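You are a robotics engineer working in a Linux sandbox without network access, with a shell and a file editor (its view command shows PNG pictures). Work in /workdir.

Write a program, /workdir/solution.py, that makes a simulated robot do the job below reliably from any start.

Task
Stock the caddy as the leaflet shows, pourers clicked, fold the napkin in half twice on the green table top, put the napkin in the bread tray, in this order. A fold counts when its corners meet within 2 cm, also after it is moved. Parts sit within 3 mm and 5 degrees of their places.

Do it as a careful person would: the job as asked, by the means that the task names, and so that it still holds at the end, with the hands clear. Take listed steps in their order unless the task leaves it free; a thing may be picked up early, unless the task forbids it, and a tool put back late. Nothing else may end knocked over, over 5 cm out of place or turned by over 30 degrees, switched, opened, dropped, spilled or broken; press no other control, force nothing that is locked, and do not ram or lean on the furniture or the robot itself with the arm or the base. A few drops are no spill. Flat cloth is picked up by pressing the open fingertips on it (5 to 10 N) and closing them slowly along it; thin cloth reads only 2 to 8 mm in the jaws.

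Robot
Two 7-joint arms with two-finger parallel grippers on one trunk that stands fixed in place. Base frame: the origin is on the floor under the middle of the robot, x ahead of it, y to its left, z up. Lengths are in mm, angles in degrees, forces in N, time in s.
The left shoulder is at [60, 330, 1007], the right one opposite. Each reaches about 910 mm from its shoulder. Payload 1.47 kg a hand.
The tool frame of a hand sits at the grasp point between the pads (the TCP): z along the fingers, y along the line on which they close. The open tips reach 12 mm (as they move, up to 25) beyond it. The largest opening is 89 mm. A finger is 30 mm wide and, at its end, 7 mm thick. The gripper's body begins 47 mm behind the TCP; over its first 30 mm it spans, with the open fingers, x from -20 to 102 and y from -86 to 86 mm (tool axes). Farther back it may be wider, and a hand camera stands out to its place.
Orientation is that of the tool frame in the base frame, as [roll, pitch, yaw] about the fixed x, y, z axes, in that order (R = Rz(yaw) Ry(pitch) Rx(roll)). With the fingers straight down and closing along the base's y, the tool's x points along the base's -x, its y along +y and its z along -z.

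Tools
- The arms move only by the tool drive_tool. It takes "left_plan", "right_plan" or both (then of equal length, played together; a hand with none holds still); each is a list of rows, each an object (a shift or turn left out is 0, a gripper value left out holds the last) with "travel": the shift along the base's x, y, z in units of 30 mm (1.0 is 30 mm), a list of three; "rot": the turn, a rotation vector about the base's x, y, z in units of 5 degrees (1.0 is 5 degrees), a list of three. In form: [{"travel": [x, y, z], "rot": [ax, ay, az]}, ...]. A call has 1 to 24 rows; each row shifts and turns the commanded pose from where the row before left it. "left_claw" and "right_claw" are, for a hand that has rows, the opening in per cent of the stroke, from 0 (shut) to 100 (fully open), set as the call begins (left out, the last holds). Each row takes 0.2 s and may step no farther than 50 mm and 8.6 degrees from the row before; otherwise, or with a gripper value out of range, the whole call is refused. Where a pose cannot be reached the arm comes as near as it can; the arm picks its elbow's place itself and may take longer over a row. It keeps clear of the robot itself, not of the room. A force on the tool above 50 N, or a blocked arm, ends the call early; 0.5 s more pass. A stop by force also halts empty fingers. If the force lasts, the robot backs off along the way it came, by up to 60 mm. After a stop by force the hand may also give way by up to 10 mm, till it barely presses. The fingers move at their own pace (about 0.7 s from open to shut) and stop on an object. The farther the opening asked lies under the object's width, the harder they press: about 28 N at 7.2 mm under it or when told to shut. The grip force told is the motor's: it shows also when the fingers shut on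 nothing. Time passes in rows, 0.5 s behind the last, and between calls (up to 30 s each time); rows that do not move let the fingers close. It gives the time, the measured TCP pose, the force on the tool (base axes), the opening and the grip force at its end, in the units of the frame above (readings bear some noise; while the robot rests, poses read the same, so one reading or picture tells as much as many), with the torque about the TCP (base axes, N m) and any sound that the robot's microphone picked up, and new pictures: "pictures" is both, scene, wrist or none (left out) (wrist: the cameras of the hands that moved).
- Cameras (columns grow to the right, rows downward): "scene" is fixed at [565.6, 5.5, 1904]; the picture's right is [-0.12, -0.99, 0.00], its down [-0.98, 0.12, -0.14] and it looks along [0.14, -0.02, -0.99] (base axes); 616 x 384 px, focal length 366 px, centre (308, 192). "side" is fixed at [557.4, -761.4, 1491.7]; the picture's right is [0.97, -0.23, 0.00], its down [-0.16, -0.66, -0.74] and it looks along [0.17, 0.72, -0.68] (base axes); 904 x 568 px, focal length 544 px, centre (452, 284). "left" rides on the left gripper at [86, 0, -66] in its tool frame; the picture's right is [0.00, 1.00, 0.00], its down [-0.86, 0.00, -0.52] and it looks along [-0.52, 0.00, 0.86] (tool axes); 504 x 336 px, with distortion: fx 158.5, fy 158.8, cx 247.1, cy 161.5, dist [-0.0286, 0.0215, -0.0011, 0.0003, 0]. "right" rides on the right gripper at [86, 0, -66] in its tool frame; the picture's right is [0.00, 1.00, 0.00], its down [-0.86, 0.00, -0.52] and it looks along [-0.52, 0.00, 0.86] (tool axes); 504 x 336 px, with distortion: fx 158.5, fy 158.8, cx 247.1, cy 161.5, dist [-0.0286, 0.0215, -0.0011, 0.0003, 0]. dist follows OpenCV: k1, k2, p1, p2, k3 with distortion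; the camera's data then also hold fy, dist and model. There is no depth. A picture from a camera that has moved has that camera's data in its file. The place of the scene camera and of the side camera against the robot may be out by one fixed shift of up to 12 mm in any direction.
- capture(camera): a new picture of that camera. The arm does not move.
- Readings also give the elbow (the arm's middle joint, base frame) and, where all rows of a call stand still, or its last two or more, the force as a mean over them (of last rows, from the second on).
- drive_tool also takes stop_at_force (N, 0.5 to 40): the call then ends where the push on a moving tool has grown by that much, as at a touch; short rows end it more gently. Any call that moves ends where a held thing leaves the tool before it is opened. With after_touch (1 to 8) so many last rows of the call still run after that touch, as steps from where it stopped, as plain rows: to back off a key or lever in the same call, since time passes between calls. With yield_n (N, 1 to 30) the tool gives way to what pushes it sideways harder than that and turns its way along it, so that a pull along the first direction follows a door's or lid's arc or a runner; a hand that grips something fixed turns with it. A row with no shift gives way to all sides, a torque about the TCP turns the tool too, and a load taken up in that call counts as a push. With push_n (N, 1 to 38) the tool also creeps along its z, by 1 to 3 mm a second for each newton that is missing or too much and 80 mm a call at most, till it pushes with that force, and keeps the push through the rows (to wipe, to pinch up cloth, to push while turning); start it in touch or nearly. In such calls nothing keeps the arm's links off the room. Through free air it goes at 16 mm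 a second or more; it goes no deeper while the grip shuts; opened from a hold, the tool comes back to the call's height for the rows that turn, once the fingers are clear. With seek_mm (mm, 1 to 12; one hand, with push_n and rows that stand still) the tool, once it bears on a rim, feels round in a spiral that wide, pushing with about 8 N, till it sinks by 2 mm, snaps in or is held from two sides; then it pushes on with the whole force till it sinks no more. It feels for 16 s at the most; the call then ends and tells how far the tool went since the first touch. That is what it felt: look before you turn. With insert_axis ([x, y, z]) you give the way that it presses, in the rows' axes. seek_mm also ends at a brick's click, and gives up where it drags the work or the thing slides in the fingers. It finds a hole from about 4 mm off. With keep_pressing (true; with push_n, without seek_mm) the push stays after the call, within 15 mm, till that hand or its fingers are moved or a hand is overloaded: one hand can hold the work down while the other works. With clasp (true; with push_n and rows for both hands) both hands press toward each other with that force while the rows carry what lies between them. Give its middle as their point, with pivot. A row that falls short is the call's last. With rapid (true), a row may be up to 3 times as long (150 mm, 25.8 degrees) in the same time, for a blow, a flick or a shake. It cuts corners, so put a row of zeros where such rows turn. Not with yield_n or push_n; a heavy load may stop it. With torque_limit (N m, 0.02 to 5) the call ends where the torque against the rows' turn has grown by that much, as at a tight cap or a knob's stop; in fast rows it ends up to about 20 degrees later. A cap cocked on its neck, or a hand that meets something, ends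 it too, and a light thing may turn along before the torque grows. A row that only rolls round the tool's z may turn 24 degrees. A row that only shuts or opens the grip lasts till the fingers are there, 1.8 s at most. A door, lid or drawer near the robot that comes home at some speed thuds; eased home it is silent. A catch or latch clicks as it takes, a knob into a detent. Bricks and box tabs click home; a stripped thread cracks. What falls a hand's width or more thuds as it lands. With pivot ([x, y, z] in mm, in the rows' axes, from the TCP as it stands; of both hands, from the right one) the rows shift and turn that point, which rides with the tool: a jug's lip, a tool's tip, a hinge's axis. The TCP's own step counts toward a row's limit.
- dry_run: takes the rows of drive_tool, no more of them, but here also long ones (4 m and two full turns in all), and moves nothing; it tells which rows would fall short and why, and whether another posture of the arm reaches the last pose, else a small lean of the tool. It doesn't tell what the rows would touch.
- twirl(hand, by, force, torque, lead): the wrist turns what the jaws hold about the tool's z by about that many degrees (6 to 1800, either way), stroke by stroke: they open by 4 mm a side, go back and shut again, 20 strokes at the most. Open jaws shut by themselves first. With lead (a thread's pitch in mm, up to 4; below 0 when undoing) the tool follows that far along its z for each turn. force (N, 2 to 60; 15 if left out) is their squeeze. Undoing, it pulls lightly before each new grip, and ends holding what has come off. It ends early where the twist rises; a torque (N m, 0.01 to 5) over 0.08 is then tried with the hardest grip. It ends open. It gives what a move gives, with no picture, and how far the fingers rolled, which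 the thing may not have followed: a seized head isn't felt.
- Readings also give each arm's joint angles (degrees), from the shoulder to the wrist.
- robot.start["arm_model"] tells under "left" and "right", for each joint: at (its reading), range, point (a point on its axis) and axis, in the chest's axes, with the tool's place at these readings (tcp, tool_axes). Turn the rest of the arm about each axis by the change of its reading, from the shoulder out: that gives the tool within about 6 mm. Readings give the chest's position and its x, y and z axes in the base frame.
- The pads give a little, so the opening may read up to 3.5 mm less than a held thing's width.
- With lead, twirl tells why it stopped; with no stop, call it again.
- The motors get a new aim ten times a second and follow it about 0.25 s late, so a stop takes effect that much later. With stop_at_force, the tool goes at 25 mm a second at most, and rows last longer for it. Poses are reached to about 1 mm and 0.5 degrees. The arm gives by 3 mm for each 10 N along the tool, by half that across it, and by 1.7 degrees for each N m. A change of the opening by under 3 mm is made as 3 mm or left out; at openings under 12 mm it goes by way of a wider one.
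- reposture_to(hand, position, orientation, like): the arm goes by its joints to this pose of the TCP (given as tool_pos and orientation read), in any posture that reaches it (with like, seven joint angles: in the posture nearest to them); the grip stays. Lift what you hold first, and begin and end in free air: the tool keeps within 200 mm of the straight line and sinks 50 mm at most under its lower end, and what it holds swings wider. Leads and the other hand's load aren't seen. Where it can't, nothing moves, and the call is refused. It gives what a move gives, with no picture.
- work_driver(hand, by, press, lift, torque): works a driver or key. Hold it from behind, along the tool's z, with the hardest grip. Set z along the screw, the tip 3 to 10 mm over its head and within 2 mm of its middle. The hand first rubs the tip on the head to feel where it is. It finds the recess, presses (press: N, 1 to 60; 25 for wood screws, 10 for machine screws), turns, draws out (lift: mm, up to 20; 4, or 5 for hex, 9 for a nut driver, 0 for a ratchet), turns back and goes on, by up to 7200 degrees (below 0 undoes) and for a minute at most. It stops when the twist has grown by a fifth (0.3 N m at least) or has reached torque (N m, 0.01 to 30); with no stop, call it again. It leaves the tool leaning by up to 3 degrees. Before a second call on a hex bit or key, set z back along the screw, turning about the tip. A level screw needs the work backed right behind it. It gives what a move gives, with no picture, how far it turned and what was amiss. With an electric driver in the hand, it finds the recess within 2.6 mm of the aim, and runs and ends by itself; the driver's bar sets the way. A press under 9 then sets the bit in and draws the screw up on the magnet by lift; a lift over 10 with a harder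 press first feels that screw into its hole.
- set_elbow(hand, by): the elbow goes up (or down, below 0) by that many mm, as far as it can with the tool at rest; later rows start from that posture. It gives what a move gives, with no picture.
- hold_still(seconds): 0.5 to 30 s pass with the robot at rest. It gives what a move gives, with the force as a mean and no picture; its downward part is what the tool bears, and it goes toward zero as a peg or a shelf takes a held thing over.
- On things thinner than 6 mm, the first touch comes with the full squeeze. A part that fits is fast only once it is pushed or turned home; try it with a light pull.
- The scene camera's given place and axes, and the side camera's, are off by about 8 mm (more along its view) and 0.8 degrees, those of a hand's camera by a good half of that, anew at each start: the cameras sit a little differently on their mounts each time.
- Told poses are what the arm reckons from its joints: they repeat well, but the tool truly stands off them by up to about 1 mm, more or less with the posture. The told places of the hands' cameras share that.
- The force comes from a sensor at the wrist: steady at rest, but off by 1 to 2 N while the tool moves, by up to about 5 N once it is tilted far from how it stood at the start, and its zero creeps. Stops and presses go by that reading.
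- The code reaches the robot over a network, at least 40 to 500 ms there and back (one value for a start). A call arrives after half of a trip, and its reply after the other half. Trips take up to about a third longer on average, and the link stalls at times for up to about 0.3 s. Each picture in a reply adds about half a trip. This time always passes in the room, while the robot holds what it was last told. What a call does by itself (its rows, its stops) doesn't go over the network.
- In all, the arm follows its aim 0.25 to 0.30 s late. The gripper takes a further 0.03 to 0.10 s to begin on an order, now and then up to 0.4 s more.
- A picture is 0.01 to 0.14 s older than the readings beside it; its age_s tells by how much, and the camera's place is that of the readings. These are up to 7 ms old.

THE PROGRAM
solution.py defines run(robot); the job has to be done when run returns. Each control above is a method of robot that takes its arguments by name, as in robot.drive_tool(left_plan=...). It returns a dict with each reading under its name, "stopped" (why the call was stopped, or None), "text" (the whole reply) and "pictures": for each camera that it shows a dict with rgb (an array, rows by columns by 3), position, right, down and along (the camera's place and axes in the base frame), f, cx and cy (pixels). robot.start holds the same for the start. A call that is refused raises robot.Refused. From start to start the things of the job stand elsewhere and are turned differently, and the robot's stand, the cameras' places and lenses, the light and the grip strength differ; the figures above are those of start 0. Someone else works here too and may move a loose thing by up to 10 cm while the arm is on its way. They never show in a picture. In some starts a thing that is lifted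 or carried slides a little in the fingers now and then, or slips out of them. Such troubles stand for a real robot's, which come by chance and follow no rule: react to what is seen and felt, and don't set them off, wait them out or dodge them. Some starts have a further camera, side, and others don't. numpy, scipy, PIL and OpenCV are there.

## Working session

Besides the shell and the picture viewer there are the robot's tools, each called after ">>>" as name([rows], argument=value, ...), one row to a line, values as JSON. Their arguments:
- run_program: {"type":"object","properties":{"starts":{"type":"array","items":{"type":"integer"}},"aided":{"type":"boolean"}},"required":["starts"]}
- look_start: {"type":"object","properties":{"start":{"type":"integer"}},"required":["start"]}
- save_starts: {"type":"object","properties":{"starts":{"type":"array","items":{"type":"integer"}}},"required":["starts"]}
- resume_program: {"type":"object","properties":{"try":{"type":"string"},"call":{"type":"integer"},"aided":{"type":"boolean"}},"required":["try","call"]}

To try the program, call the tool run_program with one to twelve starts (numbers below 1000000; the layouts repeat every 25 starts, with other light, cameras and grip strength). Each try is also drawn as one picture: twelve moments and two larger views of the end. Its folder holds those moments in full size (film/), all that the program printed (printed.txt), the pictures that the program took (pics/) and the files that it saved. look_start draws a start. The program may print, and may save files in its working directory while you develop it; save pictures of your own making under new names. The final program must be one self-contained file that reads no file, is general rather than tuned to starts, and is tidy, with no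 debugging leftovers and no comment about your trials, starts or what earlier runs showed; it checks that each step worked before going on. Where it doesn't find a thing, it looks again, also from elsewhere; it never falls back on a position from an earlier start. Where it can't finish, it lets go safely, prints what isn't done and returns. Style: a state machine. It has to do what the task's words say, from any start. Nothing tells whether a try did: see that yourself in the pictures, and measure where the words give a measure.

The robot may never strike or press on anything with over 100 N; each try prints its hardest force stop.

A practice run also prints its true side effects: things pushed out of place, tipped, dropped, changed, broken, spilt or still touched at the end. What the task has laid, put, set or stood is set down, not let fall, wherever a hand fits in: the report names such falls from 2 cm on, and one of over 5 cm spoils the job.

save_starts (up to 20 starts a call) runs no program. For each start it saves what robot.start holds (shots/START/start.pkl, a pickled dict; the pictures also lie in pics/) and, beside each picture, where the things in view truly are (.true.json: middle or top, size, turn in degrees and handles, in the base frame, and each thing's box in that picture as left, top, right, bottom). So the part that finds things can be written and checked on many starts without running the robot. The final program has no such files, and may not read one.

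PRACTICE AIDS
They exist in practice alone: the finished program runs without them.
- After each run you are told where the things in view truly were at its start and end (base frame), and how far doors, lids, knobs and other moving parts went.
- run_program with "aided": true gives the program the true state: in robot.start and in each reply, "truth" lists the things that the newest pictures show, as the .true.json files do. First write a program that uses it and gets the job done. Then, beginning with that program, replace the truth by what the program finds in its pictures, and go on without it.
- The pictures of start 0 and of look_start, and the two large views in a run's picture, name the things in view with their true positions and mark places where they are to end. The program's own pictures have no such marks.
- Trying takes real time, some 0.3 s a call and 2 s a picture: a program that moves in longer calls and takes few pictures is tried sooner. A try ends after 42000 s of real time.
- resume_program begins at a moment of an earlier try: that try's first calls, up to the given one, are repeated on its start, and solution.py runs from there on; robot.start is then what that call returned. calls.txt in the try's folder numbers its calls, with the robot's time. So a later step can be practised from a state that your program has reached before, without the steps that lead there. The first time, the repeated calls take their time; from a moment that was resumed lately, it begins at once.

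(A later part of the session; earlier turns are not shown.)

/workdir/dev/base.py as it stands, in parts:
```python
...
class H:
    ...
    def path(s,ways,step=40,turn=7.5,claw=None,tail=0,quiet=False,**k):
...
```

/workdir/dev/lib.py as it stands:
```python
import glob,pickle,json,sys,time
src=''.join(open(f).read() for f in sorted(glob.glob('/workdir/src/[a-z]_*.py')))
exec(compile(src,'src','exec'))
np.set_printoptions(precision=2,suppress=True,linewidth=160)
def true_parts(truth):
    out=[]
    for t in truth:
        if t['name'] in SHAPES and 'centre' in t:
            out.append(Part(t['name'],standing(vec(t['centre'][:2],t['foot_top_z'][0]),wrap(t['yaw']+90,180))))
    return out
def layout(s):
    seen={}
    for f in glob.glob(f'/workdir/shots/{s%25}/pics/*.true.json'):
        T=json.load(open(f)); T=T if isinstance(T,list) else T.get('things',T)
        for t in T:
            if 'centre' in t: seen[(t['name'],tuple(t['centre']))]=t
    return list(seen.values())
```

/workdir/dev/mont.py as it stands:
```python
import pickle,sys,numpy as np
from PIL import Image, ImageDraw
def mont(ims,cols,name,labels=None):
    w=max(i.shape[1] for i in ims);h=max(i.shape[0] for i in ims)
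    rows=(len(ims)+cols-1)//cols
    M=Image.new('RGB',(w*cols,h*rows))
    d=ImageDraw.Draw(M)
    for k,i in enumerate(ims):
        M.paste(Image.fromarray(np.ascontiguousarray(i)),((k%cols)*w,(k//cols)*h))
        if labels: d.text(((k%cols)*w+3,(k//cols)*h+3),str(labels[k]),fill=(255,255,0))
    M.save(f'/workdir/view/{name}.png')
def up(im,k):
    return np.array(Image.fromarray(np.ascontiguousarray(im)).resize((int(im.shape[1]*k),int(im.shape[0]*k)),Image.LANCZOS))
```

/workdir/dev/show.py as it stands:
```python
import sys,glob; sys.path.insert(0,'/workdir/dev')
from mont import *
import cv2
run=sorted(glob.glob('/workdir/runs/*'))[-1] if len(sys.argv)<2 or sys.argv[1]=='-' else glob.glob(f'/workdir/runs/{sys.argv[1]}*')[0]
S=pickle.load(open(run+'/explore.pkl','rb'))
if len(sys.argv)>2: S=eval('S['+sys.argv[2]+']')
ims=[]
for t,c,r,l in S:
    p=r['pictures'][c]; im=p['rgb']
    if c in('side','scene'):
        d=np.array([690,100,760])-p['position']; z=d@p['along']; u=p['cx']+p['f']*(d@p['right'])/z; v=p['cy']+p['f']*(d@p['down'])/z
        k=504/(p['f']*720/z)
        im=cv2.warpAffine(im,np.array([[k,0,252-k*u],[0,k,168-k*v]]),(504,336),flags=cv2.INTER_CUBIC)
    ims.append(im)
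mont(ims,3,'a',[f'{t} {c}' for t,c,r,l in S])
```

>>> run_program(starts=[0,1,2,5,8,14], aided=true)

```text
start 0: the program ran to its end; ended at 347 s after 319 calls; force stops 0; side effects: none; picture: runs/010_start0/film.png
truly, at the start (base frame, mm): oil bottle middle [706.0, -123.0, 790.0], turned -102.0 degrees; number stand middle [679.0, -226.0, 800.0], turned -114.0 degrees; vinegar bottle middle [758.0, -397.0, 790.0], turned -83.0 degrees; salt shaker middle [623.0, -99.0, 772.0], turned -64.0 degrees; toothpick pot middle [645.0, -377.0, 767.0], turned -102.0 degrees; pepper shaker middle [618.0, -257.0, 772.0], turned -88.0 degrees; toothpick cover middle [543.0, -253.0, 756.0], turned -99.0 degrees; table number middle [658.0, -436.0, 769.0], turned -109.0 degrees; pourer middle [626.0, -168.0, 760.0], turned -90.0 degrees; pourer middle [554.0, -150.0, 760.0], turned -65.0 degrees; napkin middle [735.0, 99.0, 740.0], its own corners [[561.0, 279.0, 741.0], [559.0, -65.0, 741.0], [900.0, -73.0, 741.0], [903.0, 270.0, 741.0]], 100% lying open; green table top top [925.0, 100.0, 740.0], turned -90.0 degrees; bread tray top [760.0, 420.0, 746.0], turned -80.0 degrees
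truly, at the end (base frame, mm): oil bottle middle [839.0, -164.0, 798.0], turned -136.0 degrees; number stand middle [839.0, -225.0, 808.0], turned -124.0 degrees; vinegar bottle middle [838.0, -285.0, 798.0], turned -59.0 degrees; salt shaker middle [777.0, -165.0, 780.0], turned -96.0 degrees; toothpick pot middle [778.0, -226.0, 775.0], turned -107.0 degrees; pepper shaker middle [777.0, -285.0, 780.0], turned -88.0 degrees; toothpick cover middle [778.0, -226.0, 792.0], turned -109.0 degrees; table number middle [839.0, -225.0, 879.0], turned -90.0 degrees; pourer middle [839.0, -164.0, 858.0], turned -133.0 degrees; pourer middle [838.0, -285.0, 859.0], turned -85.0 degrees; napkin middle [735.0, 99.0, 740.0], its own corners [[561.0, 279.0, 741.0], [559.0, -65.0, 741.0], [900.0, -73.0, 741.0], [903.0, 270.0, 741.0]], 100% lying open; green table top top [925.0, 100.0, 740.0], turned -90.0 degrees; bread tray top [760.0, 420.0, 746.0], turned -80.0 degrees; cruet caddy middle [811.0, -225.0, 751.0], turned -90.0 degrees; bread tray middle [760.0, 420.0, 757.0], turned -80.0 degrees

start 1: the program ran to its end; ended at 324 s after 314 calls; force stops 0; side effects: none; picture: runs/010_start1/film.png
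truly, at the start (base frame, mm): oil bottle middle [688.0, -119.0, 790.0], turned -58.0 degrees; number stand middle [693.0, -235.0, 800.0], turned -97.0 degrees; vinegar bottle middle [680.0, -325.0, 790.0], turned -113.0 degrees; salt shaker middle [600.0, -109.0, 772.0], turned -78.0 degrees; toothpick pot middle [682.0, -391.0, 767.0], turned -113.0 degrees; pepper shaker middle [609.0, -238.0, 772.0], turned -92.0 degrees; toothpick cover middle [543.0, -265.0, 756.0], turned -79.0 degrees; table number middle [591.0, -366.0, 769.0], turned -98.0 degrees; pourer middle [532.0, -54.0, 760.0], turned -73.0 degrees; pourer middle [606.0, -174.0, 760.0], turned -69.0 degrees; napkin middle [735.0, 99.0, 740.0], its own corners [[561.0, 279.0, 741.0], [559.0, -65.0, 741.0], [900.0, -73.0, 741.0], [903.0, 270.0, 741.0]], 100% lying open; green table top top [925.0, 100.0, 740.0], turned -90.0 degrees; bread tray top [699.0, 458.0, 746.0], turned -95.0 degrees
truly, at the end (base frame, mm): oil bottle middle [839.0, -164.0, 798.0], turned -95.0 degrees; number stand middle [838.0, -226.0, 808.0], turned -105.0 degrees; vinegar bottle middle [839.0, -285.0, 798.0], turned -93.0 degrees; salt shaker middle [778.0, -165.0, 780.0], turned -110.0 degrees; toothpick pot middle [777.0, -226.0, 775.0], turned -117.0 degrees; pepper shaker middle [777.0, -285.0, 780.0], turned -93.0 degrees; toothpick cover middle [777.0, -226.0, 792.0], turned -88.0 degrees; table number middle [839.0, -226.0, 879.0], turned -90.0 degrees; pourer middle [839.0, -164.0, 858.0], turned -121.0 degrees; pourer middle [839.0, -285.0, 858.0], turned -112.0 degrees; napkin middle [735.0, 99.0, 740.0], its own corners [[561.0, 279.0, 741.0], [559.0, -65.0, 741.0], [900.0, -73.0, 741.0], [903.0,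 270.0, 741.0]], 100% lying open; green table top top [925.0, 100.0, 740.0], turned -90.0 degrees; bread tray top [699.0, 458.0, 746.0], turned -95.0 degrees; cruet caddy middle [810.0, -225.0, 751.0], turned -90.0 degrees; leaflet middle [1107.0, -199.0, 873.0], turned -80.0 degrees; bread tray middle [699.0, 458.0, 757.0], turned -95.0 degrees

start 2: the program ran to its end; ended at 353 s after 318 calls; force stops 0; side effects: none; picture: runs/010_start2/film.png
truly, at the start (base frame, mm): oil bottle middle [684.0, -150.0, 790.0], turned -110.0 degrees; number stand middle [689.0, -235.0, 800.0], turned -101.0 degrees; vinegar bottle middle [701.0, -313.0, 790.0], turned -85.0 degrees; salt shaker middle [605.0, -158.0, 772.0], turned -121.0 degrees; toothpick pot middle [629.0, -294.0, 767.0], turned -70.0 degrees; pepper shaker middle [616.0, -231.0, 772.0], turned -91.0 degrees; toothpick cover middle [547.0, -262.0, 756.0], turned -81.0 degrees; table number middle [580.0, -384.0, 769.0], turned -102.0 degrees; pourer middle [551.0, -112.0, 760.0], turned -89.0 degrees; pourer middle [530.0, -165.0, 760.0], turned -88.0 degrees; napkin middle [735.0, 99.0, 740.0], its own corners [[561.0, 279.0, 741.0], [559.0, -65.0, 741.0], [900.0, -73.0, 741.0], [903.0, 270.0, 741.0]], 100% lying open; green table top top [925.0, 100.0, 740.0], turned -90.0 degrees; bread tray top [758.0, 450.0, 746.0], turned -61.0 degrees; cruet caddy middle [810.0, -225.0, 751.0], turned -90.0 degrees
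truly, at the end (base frame, mm): oil bottle middle [839.0, -164.0, 798.0], turned -146.0 degrees; number stand middle [838.0, -226.0, 808.0], turned -109.0 degrees; vinegar bottle middle [839.0, -284.0, 798.0], turned -68.0 degrees; salt shaker middle [776.0, -165.0, 780.0], turned -137.0 degrees; toothpick pot middle [778.0, -226.0, 775.0], turned -104.0 degrees; pepper shaker middle [777.0, -284.0, 780.0], turned -92.0 degrees; toothpick cover middle [778.0, -226.0, 792.0], turned -91.0 degrees; table number middle [839.0, -226.0, 879.0], turned -90.0 degrees; pourer middle [839.0, -164.0, 858.0], turned -139.0 degrees; pourer middle [839.0, -284.0, 858.0], turned -80.0 degrees; napkin middle [735.0, 99.0, 740.0], its own corners [[561.0, 279.0, 741.0], [559.0, -65.0, 741.0], [900.0, -73.0, 741.0], [903.0, 270.0, 741.0]], 100% lying open; green table top top [925.0, 100.0, 740.0], turned -90.0 degrees; bread tray top [758.0, 450.0, 746.0], turned -61.0 degrees; cruet caddy middle [810.0, -225.0, 751.0], turned -90.0 degrees; leaflet middle [1109.0, -151.0, 873.0], turned -100.0 degrees; bread tray middle [758.0, 450.0, 757.0], turned -61.0 degrees

start 5: the program ran to its end; ended at 408 s after 318 calls; force stops 0; side effects: none; picture: runs/010_start5/film.png
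truly, at the start (base frame, mm): oil bottle middle [689.0, -120.0, 790.0], turned -99.0 degrees; number stand middle [696.0, -189.0, 800.0], turned -60.0 degrees; vinegar bottle middle [741.0, -389.0, 790.0], turned -87.0 degrees; salt shaker middle [604.0, -99.0, 772.0], turned -99.0 degrees; toothpick pot middle [635.0, -391.0, 767.0], turned -84.0 degrees; pepper shaker middle [622.0, -223.0, 772.0], turned -94.0 degrees; toothpick cover middle [611.0, -289.0, 756.0], turned -111.0 degrees; table number middle [562.0, -402.0, 769.0], turned -117.0 degrees; pourer middle [547.0, -144.0, 760.0], turned -106.0 degrees; pourer middle [602.0, -173.0, 760.0], turned -99.0 degrees; napkin middle [735.0, 99.0, 740.0], its own corners [[561.0, 279.0, 741.0], [559.0, -65.0, 741.0], [900.0, -73.0, 741.0], [903.0, 270.0, 741.0]], 100% lying open; green table top top [925.0, 100.0, 740.0], turned -90.0 degrees; bread tray top [751.0, 496.0, 746.0], turned -60.0 degrees
truly, at the end (base frame, mm): oil bottle middle [839.0, -165.0, 798.0], turned -136.0 degrees; number stand middle [838.0, -225.0, 808.0], turned -73.0 degrees; vinegar bottle middle [839.0, -286.0, 798.0], turned -62.0 degrees; salt shaker middle [777.0, -164.0, 780.0], turned -131.0 degrees; toothpick pot middle [778.0, -224.0, 775.0], turned -87.0 degrees; pepper shaker middle [777.0, -284.0, 780.0], turned -96.0 degrees; toothpick cover middle [778.0, -224.0, 792.0], turned -115.0 degrees; table number middle [838.0, -225.0, 879.0], turned -90.0 degrees; pourer middle [839.0, -165.0, 858.0], turned -154.0 degrees; pourer middle [839.0, -286.0, 858.0], turned 2.0 degrees; napkin middle [735.0, 99.0, 740.0], its own corners [[561.0, 279.0, 741.0], [559.0, -65.0, 741.0], [900.0, -73.0, 741.0], [903.0, 270.0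, 741.0]], 100% lying open; green table top top [925.0, 100.0, 740.0], turned -90.0 degrees; bread tray top [751.0, 496.0, 746.0], turned -60.0 degrees; cruet caddy middle [811.0, -225.0, 751.0], turned -90.0 degrees; leaflet middle [1058.0, -86.0, 873.0], turned -93.0 degrees

start 8: the program ran to its end; ended at 328 s after 316 calls; force stops 0; side effects: none; picture: runs/010_start8/film.png
truly, at the start (base frame, mm): oil bottle middle [701.0, -128.0, 790.0], turned -67.0 degrees; number stand middle [706.0, -209.0, 800.0], turned -123.0 degrees; vinegar bottle middle [694.0, -297.0, 790.0], turned -63.0 degrees; salt shaker middle [610.0, -98.0, 772.0], turned -101.0 degrees; toothpick pot middle [705.0, -415.0, 767.0], turned -119.0 degrees; pepper shaker middle [635.0, -216.0, 772.0], turned -80.0 degrees; toothpick cover middle [558.0, -262.0, 756.0], turned -69.0 degrees; table number middle [596.0, -332.0, 769.0], turned -78.0 degrees; pourer middle [627.0, -158.0, 760.0], turned -99.0 degrees; pourer middle [575.0, -158.0, 760.0], turned -92.0 degrees; napkin middle [735.0, 99.0, 740.0], its own corners [[561.0, 279.0, 741.0], [559.0, -65.0, 741.0], [900.0, -73.0, 741.0], [903.0, 270.0, 741.0]], 100% lying open; green table top top [925.0, 100.0, 740.0], turned -90.0 degrees; bread tray top [702.0, 464.0, 746.0], turned -59.0 degrees; cruet caddy middle [810.0, -225.0, 751.0], turned -90.0 degrees; bread tray middle [702.0, 464.0, 757.0], turned -59.0 degrees
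truly, at the end (base frame, mm): oil bottle middle [839.0, -165.0, 798.0], turned -104.0 degrees; number stand middle [839.0, -226.0, 808.0], turned -134.0 degrees; vinegar bottle middle [839.0, -285.0, 798.0], turned -48.0 degrees; salt shaker middle [778.0, -165.0, 780.0], turned -134.0 degrees; toothpick pot middle [778.0, -225.0, 775.0], turned -120.0 degrees; pepper shaker middle [778.0, -286.0, 780.0], turned -82.0 degrees; toothpick cover middle [777.0, -224.0, 792.0], turned -77.0 degrees; table number middle [839.0, -226.0, 879.0], turned -90.0 degrees; pourer middle [839.0, -165.0, 858.0], turned -47.0 degrees; pourer middle [839.0, -285.0, 858.0], turned -81.0 degrees; napkin middle [735.0, 99.0, 740.0], its own corners [[561.0, 279.0, 741.0], [559.0, -65.0, 741.0], [900.0, -73.0, 741.0], [903.0, 270.0, 741.0]], 100% lying open; green table top top [925.0, 100.0, 740.0], turned -90.0 degrees; bread tray top [702.0, 464.0, 746.0], turned -59.0 degrees; cruet caddy middle [810.0, -225.0, 751.0], turned -90.0 degrees; leaflet middle [1064.0, -154.0, 873.0], turned -89.0 degrees; bread tray middle [702.0, 464.0, 757.0], turned -59.0 degrees

start 14: the program ran to its end; ended at 365 s after 319 calls; force stops 0; side effects: none; picture: runs/010_start14/film.png
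truly, at the start (base frame, mm): oil bottle middle [693.0, -115.0, 790.0], turned -101.0 degrees; number stand middle [692.0, -208.0, 800.0], turned -109.0 degrees; vinegar bottle middle [682.0, -349.0, 790.0], turned -114.0 degrees; salt shaker middle [607.0, -142.0, 772.0], turned -66.0 degrees; toothpick pot middle [621.0, -372.0, 767.0], turned -94.0 degrees; pepper shaker middle [612.0, -232.0, 772.0], turned -103.0 degrees; toothpick cover middle [601.0, -301.0, 756.0], turned -84.0 degrees; table number middle [541.0, -374.0, 769.0], turned -95.0 degrees; pourer middle [593.0, -88.0, 760.0], turned -78.0 degrees; pourer middle [538.0, -229.0, 760.0], turned -81.0 degrees; napkin middle [735.0, 99.0, 740.0], its own corners [[561.0, 279.0, 741.0], [559.0, -65.0, 741.0], [900.0, -73.0, 741.0], [903.0, 270.0, 741.0]], 100% lying open; green table top top [925.0, 100.0, 740.0], turned -90.0 degrees; bread tray top [754.0, 460.0, 746.0], turned -67.0 degrees; cruet caddy middle [810.0, -225.0, 751.0], turned -90.0 degrees
truly, at the end (base frame, mm): oil bottle middle [839.0, -164.0, 798.0], turned -139.0 degrees; number stand middle [838.0, -224.0, 808.0], turned -120.0 degrees; vinegar bottle middle [839.0, -284.0, 798.0], turned -90.0 degrees; salt shaker middle [777.0, -165.0, 780.0], turned -93.0 degrees; toothpick pot middle [777.0, -225.0, 775.0], turned -99.0 degrees; pepper shaker middle [778.0, -285.0, 780.0], turned -104.0 degrees; toothpick cover middle [778.0, -225.0, 792.0], turned -87.0 degrees; table number middle [838.0, -225.0, 879.0], turned -90.0 degrees; pourer middle [839.0, -164.0, 858.0], turned -60.0 degrees; pourer middle [839.0, -284.0, 858.0], turned -67.0 degrees; napkin middle [735.0, 99.0, 740.0], its own corners [[561.0, 279.0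, 741.0], [559.0, -65.0, 741.0], [900.0, -73.0, 741.0], [903.0, 270.0, 741.0]], 100% lying open; green table top top [925.0, 100.0, 740.0], turned -90.0 degrees; bread tray top [754.0, 460.0, 746.0], turned -67.0 degrees; cruet caddy middle [810.0, -225.0, 751.0], turned -90.0 degrees; leaflet middle [1042.0, -78.0, 873.0], turned -96.0 degrees; bread tray middle [754.0, 460.0, 757.0], turned -67.0 degrees
```

```bash
cd /workdir
cut -c1-260 runs/010_start0/log.txt | sed -n '1,75p'
```

```text
{'stopped': None, 'text': 'right hand would fall short: row 1 (row 1: the arm is stretched; short by 61.0 mm and 7.0 degrees; no clear posture reaches the last pose from here; it does with the tool turned by [0.0, -30.0, 0.0] degrees about the base axes)', 'ri
{'stopped': None, 'text': 'every row is in reach', 'every row is in reach': '', 'truth': [{'name': 'oil bottle', 'centre': [706.0, -123.0, 790.0], 'size': [45.0, 45.0, 100.0], 'yaw': -102.0, 'tilt': 0, 'foot_top_z': [740.0, 840.0]}, {'name': 'number stand', 'c
   touch0 expect 764.0 37.6 [ 560.8 -519.5  764.5] F [0.3, 0.0, 0.0] M [0.04, 0.03, 0.0] gap 0.0 22.1 stopped in row 6 (right hand): the force on the tool changed by as much as was asked; the commanded pose now lies on the row's line, as far along as the tool 
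   touch35 expect 768.2 43.4 [ 559.  -519.5  768.7] F [0.3, 0.1, 0.0] M [-0.01, 0.03, 0.01] gap 0.0 22.8 stopped in row 6 (right hand): the force on the tool changed by as much as was asked; the commanded pose now lies on the row's line, as far along as the to
   lnap 49.8 [ 640.6  149.8 1049.5] F [-1.1, -1.3, -1.2] M [0.16, -0.22, 0.06] gap 88.7 0.1 None [] {}
   lcal0 54.0 [702.  -65.1 924.5] F [-0.5, -2.3, -0.1] M [0.27, -0.05, 0.2] gap 88.7 0.0 None [] {}
   lcal1 56.7 [693.7 -97.6 926.4] F [0.4, -1.5, 1.3] M [0.33, 0.08, 0.04] gap 88.7 0.0 None [] {}
   lcal2 60.3 [707.8 -50.1 926.6] F [-1.3, -1.3, -1.6] M [0.16, -0.27, 0.07] gap 88.7 0.1 None [] {}
   ltray 64.2 [680.6 420.  979. ] F [-1.3, -1.5, -1.4] M [0.19, -0.26, 0.07] gap 88.7 0.0 None [] {}
0 number stand [ 679. -226.  740.] 10.0 32 9.5 0.0
   at 76.1 [ 676.  -226.1  827.5] F [0.3, 0.1, -0.1] M [-0.01, 0.03, 0.01] gap 23.9 0.0 None [] {}
   shut 77.4 [ 676.  -226.1  827.5] F [0.5, -0.3, -0.1] M [-0.02, 0.02, 0.0] gap 11.5 27.9 None [] {}
   lift 78.4 [ 675.  -226.5  851.2] F [0.2, -0.3, -1.5] M [0.05, 0.02, 0.02] gap 11.5 28.0 None [] {}
   off 81.9 [ 835.3 -224.3  914.9] F [0.5, -0.1, -1.6] M [0.01, 0.05, 0.0] gap 11.5 27.3 None [] {}
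   pre 84.9 [ 834.6 -225.1  859.4] F [0.5, 0.1, -1.6] M [-0.01, 0.05, -0.01] gap 11.5 27.6 None [] {}
   truth [([837.0, -226.0, 832.0], 1, [772.0, 892.0])] seat [ 838. -225.  748.]
   down 87.3 [ 835.9 -224.5  835.3] F [0.9, 0.1, -0.3] M [-0.03, -0.03, -0.04] gap 11.5 27.7 stopped in row 8 (right hand): the force on the tool changed by as much as was asked; the commanded pose now lies on the row's line, as far along as the tool got ["sto
   off seat [ 0.9  0.1 -0.2]
   open 88.4 [ 836.  -224.6  835.4] F [0.4, 0.2, 0.0] M [-0.02, 0.06, -0.01] gap 19.3 0.1 None [] {}
   truth [([838.0, -225.0, 808.0], 0, -124.0, [748.0, 868.0])]
1 table number [ 658. -436.  740.] 3.3 25 -19.0 0.0
   at 98.8 [ 656.3 -434.9  786.2] F [0.0, 0.2, 0.1] M [-0.02, -0.01, 0.0] gap 56.0 0.0 None [] {}
   shut 100.5 [ 656.4 -435.   786.5] F [0.2, 0.4, 0.0] M [-0.06, 0.03, -0.02] gap 43.9 27.5 None [] {}
   lift 101.6 [ 655.4 -435.2  811.9] F [0.1, 0.2, -0.5] M [-0.02, 0.0, -0.01] gap 43.9 27.8 None [] {}
   off 107.5 [ 836.2 -224.6  980. ] F [0.3, -0.2, 0.0] M [0.02, 0.05, 0.0] gap 43.9 27.9 None [] {}
   pre 110.5 [ 836.1 -224.2  924.6] F [0.1, -0.1, -0.5] M [0.02, 0.0, 0.01] gap 43.9 27.8 None [] {}
   truth [([838.0, -225.0, 907.0], 1, [878.0, 936.0])] seat [ 838. -225.  854.]
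   down 113.1 [ 836.  -224.8  896.8] F [-0.6, 0.1, 3.6] M [-0.07, -0.01, -0.02] gap 43.9 27.9 None [] {}
   off seat [-0.2 -0.2 -3.7]
   open 114.6 [ 835.9 -224.9  896.6] F [0.3, 0.1, -0.1] M [-0.01, 0.04, -0.01] gap 50.8 0.0 None [] {}
   truth [([838.0, -225.0, 879.0], 0, -90.0, [850.0, 908.0])]
moved table number [ 838. -225.  854.] [ 838. -225.  850.]
2 oil bottle [ 706. -123.  740.] 8.9 32 17.8 -18.0
   at 127.4 [ 703.1 -122.8  788.9] F [0.4, 0.1, -0.3] M [-0.01, 0.02, -0.01] gap 56.9 0.0 None [] {}
   shut 129.2 [ 703.4 -123.1  789.6] F [0.3, -0.7, 2.1] M [0.06, 0.03, 0.01] gap 44.5 27.8 None [] {}
   lift 130.3 [ 703.3 -124.1  813.3] F [0.4, -0.1, -2.0] M [0.02, 0.06, 0.02] gap 44.5 27.6 None [] {}
   off 134.5 [ 793.5 -149.4  876.8] F [0.3, -0.3, -1.9] M [0.04, 0.04, 0.02] gap 44.5 27.9 None [] {}
   pre 137.7 [ 835.9 -162.9  821.5] F [0.0, 0.5, -1.7] M [-0.05, 0.02, -0.03] gap 44.5 28.1 None [] {}
   truth [([838.0, -164.0, 822.0], 0, [772.0, 872.0])] seat [ 838. -165.  748.]
   down 140.2 [ 836.8 -163.5  797.8] F [0.1, 0.4, -0.4] M [-0.03, 0.0, -0.02] gap 44.5 28.1 stopped in row 8 (right hand): the force on the tool changed by as much as was asked; the commanded pose now lies on the row's line, as far along as the tool got ["stop
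   off seat [1.  0.1 0.2]
   open 141.2 [ 836.8 -163.5  797.8] F [0.1, 0.4, -0.2] M [-0.05, 0.0, -0.02] gap 51.7 0.0 None [] {}
   truth [([839.0, -164.0, 798.0], 0, -137.0, [748.0, 848.0])]
3 vinegar bottle [ 758. -397.  740.] 8.9 32 -5.5 18.0
   at 154.5 [ 754.7 -396.2  788.6] F [0.1, 0.4, -0.2] M [-0.05, 0.0, -0.02] gap 56.9 0.0 None [] {}
   shut 156.1 [ 754.9 -396.7  788.8] F [-0.2, -0.1, -0.2] M [0.0, -0.01, 0.0] gap 43.9 27.0 None [] {}
   lift 157.2 [ 755.8 -396.9  813.8] F [-0.1, -0.1, -2.2] M [0.0, -0.02, 0.01] gap 43.9 28.4 None [] {}
   off 160.8 [ 792.3 -299.8  875.8] F [0.2, 0.0, -2.1] M [0.0, 0.02, 0.01] gap 43.9 27.4 None [] {}
   pre 164.1 [ 834.9 -286.5  820.5] F [0.2, 0.0, -2.0] M [0.0, 0.03, 0.01] gap 43.9 28.0 None [] {}
   truth [([837.0, -286.0, 822.0], 0, [772.0, 872.0])] seat [ 838. -285.  748.]
   down 166.5 [ 835.6 -285.7  796.5] F [-0.1, 0.0, -0.3] M [0.01, 0.05, 0.02] gap 43.9 27.4 stopped in row 8 (right hand): the force on the tool changed by as much as was asked; the commanded pose now lies on the row's line, as far along as the tool got ["stop
   off seat [ 0.6  0.3 -0.3]
   open 167.5 [ 835.6 -285.7  796.6] F [0.1, 0.0, -0.2] M [-0.01, -0.01, 0.01] gap 51.7 0.0 None [] {}
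   truth [([837.0, -285.0, 798.0], 0, -60.0, [748.0, 848.0])]
4 pourer [ 626. -168.  740.] 8.1 32 16.0 -27.0
   at 180.0 [ 623.  -169.   770.9] F [0.3, 0.1, 0.1] M [-0.03, 0.05, 0.0] gap 35.6 0.2 None [] {}
   shut 181.0 [ 622.  -168.7  770.8] F [0.4, 0.4, 0.1] M [-0.07, 0.06, -0.01] gap 23.6 28.1 None [] {}
   lift 182.1 [ 622.7 -168.2  795.3] F [0.1, -0.2, -0.1] M [0.02, 0.02, 0.03] gap 23.6 28.0 None [] {}
   off 186.3 [ 835.5 -162.5  943.9] F [0.3, -0.1, 0.0] M [0.02, 0.05, 0.01] gap 23.6 27.3 None [] {}
   pre 189.2 [ 835.3 -162.2  888.8] F [0.3, 0.0, -0.1] M [-0.01, 0.04, 0.0] gap 23.6 28.1 None [] {}
   truth [([839.0, -164.0, 878.0], 0, [858.0, 898.0]), ([554.0, -150.0, 760.0], 0, [740.0, 780.0])] seat [ 839. -164.  837.]
   down 191.2 [ 836.  -161.3  877. ] F [0.1, -0.2, 1.0] M [-0.01, 0.07, -0.01] gap 23.6 28.2 stopped in row 7 (right hand): the force on the tool changed by as much as was asked; the commanded pose now lies on the row's line, as far along as the tool got ["sto
   off seat [0.4 0.5 9.2]
   seek 209.2 [ 835.3 -161.8  869.5] F [-0.7, -1.0, 7.7] M [-0.08, -0.02, -0.01] gap 23.6 28.2 None ['the right tool went since the first touch: [-0.6, -0.2, -0.2]'] {'the right tool went since the first touch': [-0.6, -0.2, -0.2]}
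   off seat [-0.3 -0.   1.7]
   push 210.8 [ 838.3 -161.6  865.8] F [-6.2, -3.2, 28.0] M [-0.34, 0.16, -0.04] gap 23.6 27.7 None ['heard: snap'] {'heard': 'snap'}
   off seat [ 2.7  0.2 -2. ]
   rest 211.6 [ 838.3 -161.6  865.7] F [-6.5, -3.5, 28.1] M [-0.29, 0.11, -0.02] gap 23.6 27.9 None [] {}
   open 213.5 [ 837.9 -161.7  865.6] F [0.3, 0.1, 0.2] M [-0.01, 0.07, -0.01] gap 30.4 0.0 None [] {}
   truth [([839.0, -164.0, 858.0], 0, -133.0, [838.0, 878.0]), ([554.0, -150.0, 760.0], 0, -65.0, [740.0, 780.0])]
5 pourer [ 554. -150.  740.] 8.1 40 20.0 18.0
   at 224.9 [ 550.2 -151.7  769.9] F [0.7, 0.3, 0.0] M [-0.06, 0.08, 0.0] gap 35.6 0.1 None [] {}
   shut 226.2 [ 550.4 -151.6  770.4] F [0.6, 0.4, -0.1] M [-0.05, 0.0, -0.01] gap 23.9 28.0 None [] {}
   lift 227.2 [ 550.3 -151.5  795.8] F [0.4, 0.1, -0.3] M [-0.01, 0.03, 0.01] gap 23.9 28.2 None [] {}
   off 231.7 [ 834.5 -286.5  942.8] F [0.2, -0.3, 0.2] M [0.0, 0.06, 0.04] gap 23.9 28.2 None [] {}
```

```bash
cd /workdir; grep -h -i "moved" runs/010*/log.txt; for s in 0 1 2 5 8 14; do echo == $s; grep -A1 -E "^   (down|seek|push)" runs/010_start$s/log.txt | grep -E "off seat|seek|push" | sed -e 's/   off seat//' | cut -c1-40 | tr '\n' ' '; echo; grep touch runs/010_start$s/log.txt | cut -c1-90; done
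```

```text
moved table number [ 838. -225.  854.] [ 838. -225.  850.]
moved table number [ 838. -226.  854.] [ 838. -226.  850.]
moved toothpick cover [ 777. -225.  773.] [ 777. -226.  776.]
moved table number [ 837. -224.  854.] [ 837. -225.  850.]
moved toothpick cover [ 777. -225.  773.] [ 778. -225.  776.]
moved table number [ 838. -226.  854.] [ 838. -226.  850.]
moved table number [ 837. -225.  854.] [ 837. -225.  850.]
moved table number [ 839. -226.  854.] [ 839. -226.  850.]
moved toothpick cover [ 777. -225.  773.] [ 777. -224.  776.]
== 0
 [ 0.9  0.1 -0.2]  [-0.2 -0.2 -3.7]  [1.  0.1 0.2]  [ 0.6  0.3 -0.3]  [0.4 0.5 9.2]    seek 209.2 [ 835.3 -161.8  869.5] F [  [-0.3 -0.   1.7]    push 210.8 [ 838.3 -161.6  865.8] F [  [ 2.7  0.2 -2. ]  [0.7 0.1 2.4]    push 238.5 [ 839.3 -286.9  867.3] F [  [ 5.  -0.4 -0.1]  [ 0.4 -0.8  0. ]  [0.3 0.  2.9]  [-0.1  0.5 -0.4]  [0.5 0.3 0. ] 
   touch0 expect 764.0 37.6 [ 560.8 -519.5  764.5] F [0.3, 0.0, 0.0] M [0.04, 0.03, 0.0] g
   touch35 expect 768.2 43.4 [ 559.  -519.5  768.7] F [0.3, 0.1, 0.0] M [-0.01, 0.03, 0.01
   seek 209.2 [ 835.3 -161.8  869.5] F [-0.7, -1.0, 7.7] M [-0.08, -0.02, -0.01] gap 23.6 
== 1
 [-0.3 -0.7 -0.1]  [ 0.5  0.4 -3.4]  [0.7 0.5 3.5]  [ 0.1 -0.3  0. ]  [0.3 0.3 2.1]    push 188.9 [ 838.4 -162.   868.9] F [  [3.2 1.  0.7]  [0.6 0.3 2.1]    push 218.1 [ 839.2 -284.9  865. ] F [  [ 3.3  0.8 -2.9]  [ 0.3  0.4 -0.2]  [0.3 0.  3.2]  [0.4 0.4 5. ]  [ 0.  -0.   2.3] 
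   touch0 expect 764.0 35.9 [ 559.9 -519.8  764.7] F [-0.1, 0.3, 0.7] M [-0.02, 0.01, 0.01
   touch35 expect 768.2 41.7 [ 558.8 -519.5  768.8] F [0.1, 0.3, 0.3] M [-0.03, 0.04, -0.0
== 2
 [ 0.4 -0.1 -0.1]  [ 0.8 -0.1 -4. ]  [ 0.6 -0.3  0. ]  [0.6 0.5 0.1]  [0.5 0.1 2.4]    push 205.2 [ 840.4 -162.2  869.4] F [  [4.1 1.2 0.8]  [0.4 0.3 1.4]    push 236.8 [ 839.3 -285.5  866.9] F [  [ 4.   0.8 -0.4]  [ 0.3 -0.8  0.1]  [ 0.3 -0.3 10.4]  [-0.3 -0.   0.1]  [0.1 0.1 2. ] 
   touch0 expect 764.0 39.6 [ 560.5 -520.   764.5] F [-0.2, 0.2, 0.2] M [-0.02, -0.01, -0.
   touch35 expect 768.2 45.4 [ 558.3 -519.6  768.6] F [-0.1, 0.5, 0.4] M [-0.07, 0.03, -0.
== 5
 [0.1 0.5 0.1]  [ 0.3  0.2 -4.4]  [ 1.  -0.4  0. ]  [0.2 0.7 9.9]  [ 0.5 -0.3  1.7]    push 234.8 [ 837.1 -163.6  862.4] F [  [ 2.7 -0.  -5. ]  [0.8 0.3 2.2]    push 272.0 [ 839.1 -286.9  869. ] F [  [3.4 0.8 0.7]  [ 0.6  0.7 -0.4]  [0.1 0.2 2.5]  [-0.6  0.  -0.2]  [-0.2  0.3 -0.5] 
   touch0 expect 764.0 44.1 [ 560.8 -519.6  764. ] F [0.0, -0.4, 0.4] M [0.07, -0.02, -0.0
   touch35 expect 768.2 50.5 [ 559.2 -519.7  768.3] F [0.1, -0.2, 0.2] M [0.02, 0.04, 0.01
== 8
 [ 0.3 -0.3  0.1]  [ 0.4  0.9 -4.1]  [0.9 0.4 0.2]  [0.2 0.4 0.1]  [ 0.8 -0.2  2.5]    push 190.7 [ 838.5 -164.2  864.3] F [  [ 3.4  0.6 -3.4]  [ 0.3 -0.1  8.8]    seek 220.1 [ 836.7 -286.6  870.4] F [  [ 0.4 -0.4  2. ]    push 221.7 [ 840.8 -286.   868.3] F [  [ 4.5  0.2 -0.1]  [ 0.2 -0.6  0. ]  [-1.   0.4  2.9]  [ 0.   0.7 -0.1]  [0.4 0.1 0.1] 
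   touch0 expect 764.0 37.0 [ 560.1 -519.5  764.5] F [-0.2, -0.1, 0.3] M [0.03, 0.01, 0.0]
   touch35 expect 768.2 42.6 [ 558.  -520.3  768.6] F [-0.7, -0.9, 0.9] M [0.09, -0.03, 0.
   seek 220.1 [ 836.7 -286.6  870.4] F [-0.6, -0.5, 1.7] M [0.07, 0.05, 0.05] gap 24.0 27.
== 14
 [0.1 0.5 0.1]  [ 0.5 -0.2 -4. ]  [-0.2  0.3  0.3]  [ 0.6 -0.1  0. ]  [ 0.5 -0.1  2.3]    push 200.5 [ 838.3 -163.1  868.5] F [  [3.2 0.5 1. ]  [0.  0.8 8.7]    seek 246.6 [ 836.9 -284.3  869.6] F [  [1.7 2.  2.6]    push 248.2 [ 838.6 -285.   860.4] F [  [ 3.4  1.3 -6.6]  [-0.   0.7 -0.2]  [0.7 0.6 3.1]  [ 0.1 -0.6 -0. ]  [0.4 0.  0.1] 
   touch0 expect 764.0 38.1 [ 559.7 -520.4  764.1] F [0.4, 0.1, 0.7] M [0.02, 0.05, 0.0] g
   touch35 expect 768.2 43.8 [ 559.2 -519.2  768.3] F [-0.4, 0.0, 1.0] M [0.02, 0.06, -0.0
   seek 246.6 [ 836.9 -284.3  869.6] F [-1.0, -0.5, 9.0] M [-0.05, 0.08, -0.05] gap 23.6 2
```

```bash
cd /workdir; for s in 0 1 2 5 8 14; do echo == $s; grep -E "^   (seek|push|rest)|heard" runs/010_start$s/log.txt | cut -c1-150 ; done; grep -B6 -A5 -E "off seat \[0.2 0.7 9.9\]" runs/010_start5/log.txt | cut -c1-130;  grep -B4 -A4 -E "10.4\]" runs/010_start2/log.txt | cut -c1-130; grep -m1 "down" runs/010_start0/log.txt | cut -c100-700; python3 dev/show.py 010_start1 "13:40" >/dev/null; python3 - <<'E'
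import sys; sys.path.insert(0,'/workdir/dev')
from mont import *
S=pickle.load(open('/workdir/runs/010_start1/explore.pkl','rb'))
D={s[0]:s[2]['pictures'][s[1]]['rgb'] for s in S}
tags=[f'{n} {t}' for n in (0,1,2,4,7) for t in ('hover','shut','off','pre')]
mont([D[t][:290,47:447] for t in tags],4,'a',tags)
E
```

```text
== 0
   seek 209.2 [ 835.3 -161.8  869.5] F [-0.7, -1.0, 7.7] M [-0.08, -0.02, -0.01] gap 23.6 28.2 None ['the right tool went since the first touch: [-0.6
   push 210.8 [ 838.3 -161.6  865.8] F [-6.2, -3.2, 28.0] M [-0.34, 0.16, -0.04] gap 23.6 27.7 None ['heard: snap'] {'heard': 'snap'}
   rest 211.6 [ 838.3 -161.6  865.7] F [-6.5, -3.5, 28.1] M [-0.29, 0.11, -0.02] gap 23.6 27.9 None [] {}
   push 238.5 [ 839.3 -286.9  867.3] F [-3.5, 0.6, 24.2] M [0.0, -0.01, 0.01] gap 23.6 27.7 None [] {}
   rest 239.3 [ 839.2 -286.8  867.2] F [-3.3, 0.7, 23.9] M [0.0, 0.01, 0.01] gap 23.6 28.2 None [] {}
== 1
   push 188.9 [ 838.4 -162.   868.9] F [-6.2, -3.2, 26.1] M [-0.18, 0.24, 0.0] gap 23.5 28.3 None ['heard: snap'] {'heard': 'snap'}
   rest 189.7 [ 838.6 -162.1  868.9] F [-5.9, -2.6, 26.9] M [-0.19, 0.21, -0.04] gap 23.5 28.1 None [] {}
   push 218.1 [ 839.2 -284.9  865. ] F [-5.3, 0.3, 23.7] M [0.13, 0.27, -0.01] gap 23.5 28.3 None ['heard: snap'] {'heard': 'snap'}
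   rest 218.9 [ 839.3 -285.   865. ] F [-4.8, 0.1, 23.4] M [0.13, 0.2, 0.03] gap 23.5 28.4 None [] {}
== 2
   push 205.2 [ 840.4 -162.2  869.4] F [-6.5, -1.3, 25.9] M [-0.26, 0.12, -0.09] gap 23.9 27.2 None ['heard: snap'] {'heard': 'snap'}
   rest 206.0 [ 840.7 -162.1  869.4] F [-5.7, -1.2, 25.8] M [-0.24, 0.12, -0.08] gap 23.9 27.5 None [] {}
   push 236.8 [ 839.3 -285.5  866.9] F [-6.8, 2.3, 26.8] M [0.1, 0.13, -0.04] gap 23.7 27.9 None ['heard: snap'] {'heard': 'snap'}
   rest 237.7 [ 839.4 -285.5  866.9] F [-6.6, 2.3, 26.6] M [0.09, 0.12, -0.05] gap 23.7 27.9 None [] {}
== 5
   push 234.8 [ 837.1 -163.6  862.4] F [-4.5, -2.1, 23.0] M [-0.19, 0.07, -0.04] gap 23.9 27.7 None ['heard: snap'] {'heard': 'snap'}
   rest 235.9 [ 837.1 -163.5  862.4] F [-4.2, -2.3, 22.7] M [-0.17, 0.05, -0.05] gap 23.9 28.4 None [] {}
   push 272.0 [ 839.1 -286.9  869. ] F [-6.2, 0.3, 27.1] M [0.16, 0.14, 0.03] gap 23.6 27.9 None ['heard: snap'] {'heard': 'snap'}
   rest 273.1 [ 839.2 -287.   869. ] F [-6.1, 0.2, 27.0] M [0.17, 0.13, 0.04] gap 23.6 27.7 None [] {}
== 8
   push 190.7 [ 838.5 -164.2  864.3] F [-4.5, -2.5, 21.8] M [0.01, 0.11, 0.05] gap 23.6 27.6 None ['heard: snap'] {'heard': 'snap'}
   rest 191.5 [ 838.7 -164.2  864.3] F [-4.2, -2.2, 21.8] M [-0.02, 0.09, 0.03] gap 23.6 27.4 None [] {}
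   seek 220.1 [ 836.7 -286.6  870.4] F [-0.6, -0.5, 1.7] M [0.07, 0.05, 0.05] gap 24.0 27.9 stopped in row 1 (right hand): it sank and bears again, or
   push 221.7 [ 840.8 -286.   868.3] F [-7.0, 0.2, 26.0] M [0.22, 0.17, 0.05] gap 23.6 27.5 None ['heard: snap'] {'heard': 'snap'}
   rest 222.4 [ 841.1 -286.1  868.3] F [-6.0, 0.2, 25.9] M [0.22, 0.18, 0.07] gap 23.6 27.7 None [] {}
== 14
   push 200.5 [ 838.3 -163.1  868.5] F [-5.8, -0.7, 26.5] M [-0.12, 0.15, -0.04] gap 23.6 27.7 None ['heard: snap'] {'heard': 'snap'}
   rest 201.4 [ 838.3 -163.2  868.4] F [-5.8, -0.8, 26.5] M [-0.14, 0.16, -0.05] gap 23.6 27.5 None [] {}
   seek 246.6 [ 836.9 -284.3  869.6] F [-1.0, -0.5, 9.0] M [-0.05, 0.08, -0.05] gap 23.6 27.9 None ['the right tool went since the first touch: [1.0, 
   push 248.2 [ 838.6 -285.   860.4] F [-5.2, -1.0, 25.5] M [-0.06, 0.25, -0.04] gap 23.6 28.1 None ['heard: snap'] {'heard': 'snap'}
   rest 249.1 [ 838.7 -285.   860.4] F [-5.0, -1.0, 25.2] M [-0.04, 0.17, -0.05] gap 23.6 28.1 None [] {}
   shut 187.8 [ 738.4 -389.8  788.8] F [0.2, -0.3, -0.2] M [-0.02, -0.03, -0.02] gap 44.3 27.6 None [] {}
   lift 189.3 [ 738.1 -388.1  814.6] F [0.3, 0.1, -1.8] M [0.0, 0.07, 0.0] gap 44.3 27.5 None [] {}
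   off 193.7 [ 793.3 -300.5  876.5] F [0.0, -0.3, -1.8] M [0.04, 0.02, 0.02] gap 44.3 27.8 None [] {}
   pre 197.8 [ 835.5 -288.4  821.3] F [-0.2, -0.2, -1.8] M [0.03, -0.01, 0.01] gap 44.3 27.8 None [] {}
   truth [([839.0, -287.0, 822.0], 0, [772.0, 873.0])] seat [ 838. -285.  748.]
   down 200.2 [ 836.1 -286.1  806.7] F [0.1, 0.1, -1.6] M [-0.03, 0.04, -0.01] gap 44.3 27.4 stopped in row 7 (right hand): the fo
   off seat [0.2 0.7 9.9]
   open 201.7 [ 836.1 -287.4  807.9] F [-0.1, 0.0, -0.1] M [0.01, 0.0, 0.0] gap 51.5 0.1 None [] {}
   truth [([839.0, -286.0, 798.0], 0, -62.0, [748.0, 848.0])]
4 pourer [ 547. -144.  740.] 8.0 48 20.9 -27.0
   at 215.7 [ 542.6 -144.8  770.2] F [-0.2, 0.2, 0.0] M [-0.01, 0.01, -0.01] gap 35.6 0.1 None [] {}
   shut 217.3 [ 542.8 -145.   770.4] F [-0.1, -0.1, 0.2] M [0.0, 0.02, 0.0] gap 23.9 27.7 None [] {}
   off 286.1 [ 774.  -225.4  903. ] F [-0.4, 1.1, -0.2] M [-0.11, -0.01, -0.11] gap 36.1 27.9 None [] {}
   pre 289.5 [ 774.4 -226.5  847.6] F [0.3, 1.0, -0.3] M [-0.11, 0.06, -0.08] gap 36.1 27.5 None [] {}
   truth [([779.0, -227.0, 829.0], 0, [813.0, 846.0])] seat [ 778. -226.  773.]
   down 292.3 [ 774.3 -226.3  818.4] F [-0.5, 0.9, -0.1] M [-0.08, 0.0, -0.07] gap 36.1 28.1 stopped in row 10 (right hand): the f
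   off seat [ 0.3 -0.3 10.4]
   open 293.5 [ 774.4 -226.4  818.6] F [-0.2, 0.8, 0.1] M [-0.09, -0.01, -0.07] gap 42.8 0.0 None [] {}
   truth [([778.0, -226.0, 792.0], 0, -91.0, [776.0, 809.0])]
8 salt shaker [ 605. -158.  740.] 6.2 40 7.5 -9.0
   at 305.2 [ 600.9 -158.1  786.4] F [0.1, 0.7, 0.2] M [-0.08, 0.05, -0.07] gap 48.1 0.0 None [] {}
d in row 8 (right hand): the force on the tool changed by as much as was asked; the commanded pose now lies on the row's line, as far along as the tool got ["stopped in row 8 (right hand): the force on the tool changed by as much as was asked; the commanded pose now lies on the row's line, as far along as the tool got"] {'stopped in row 8 (right hand)': "the force on the tool changed by as much as was asked; the commanded pose now lies on the row's line, as far along as the tool got"}
```

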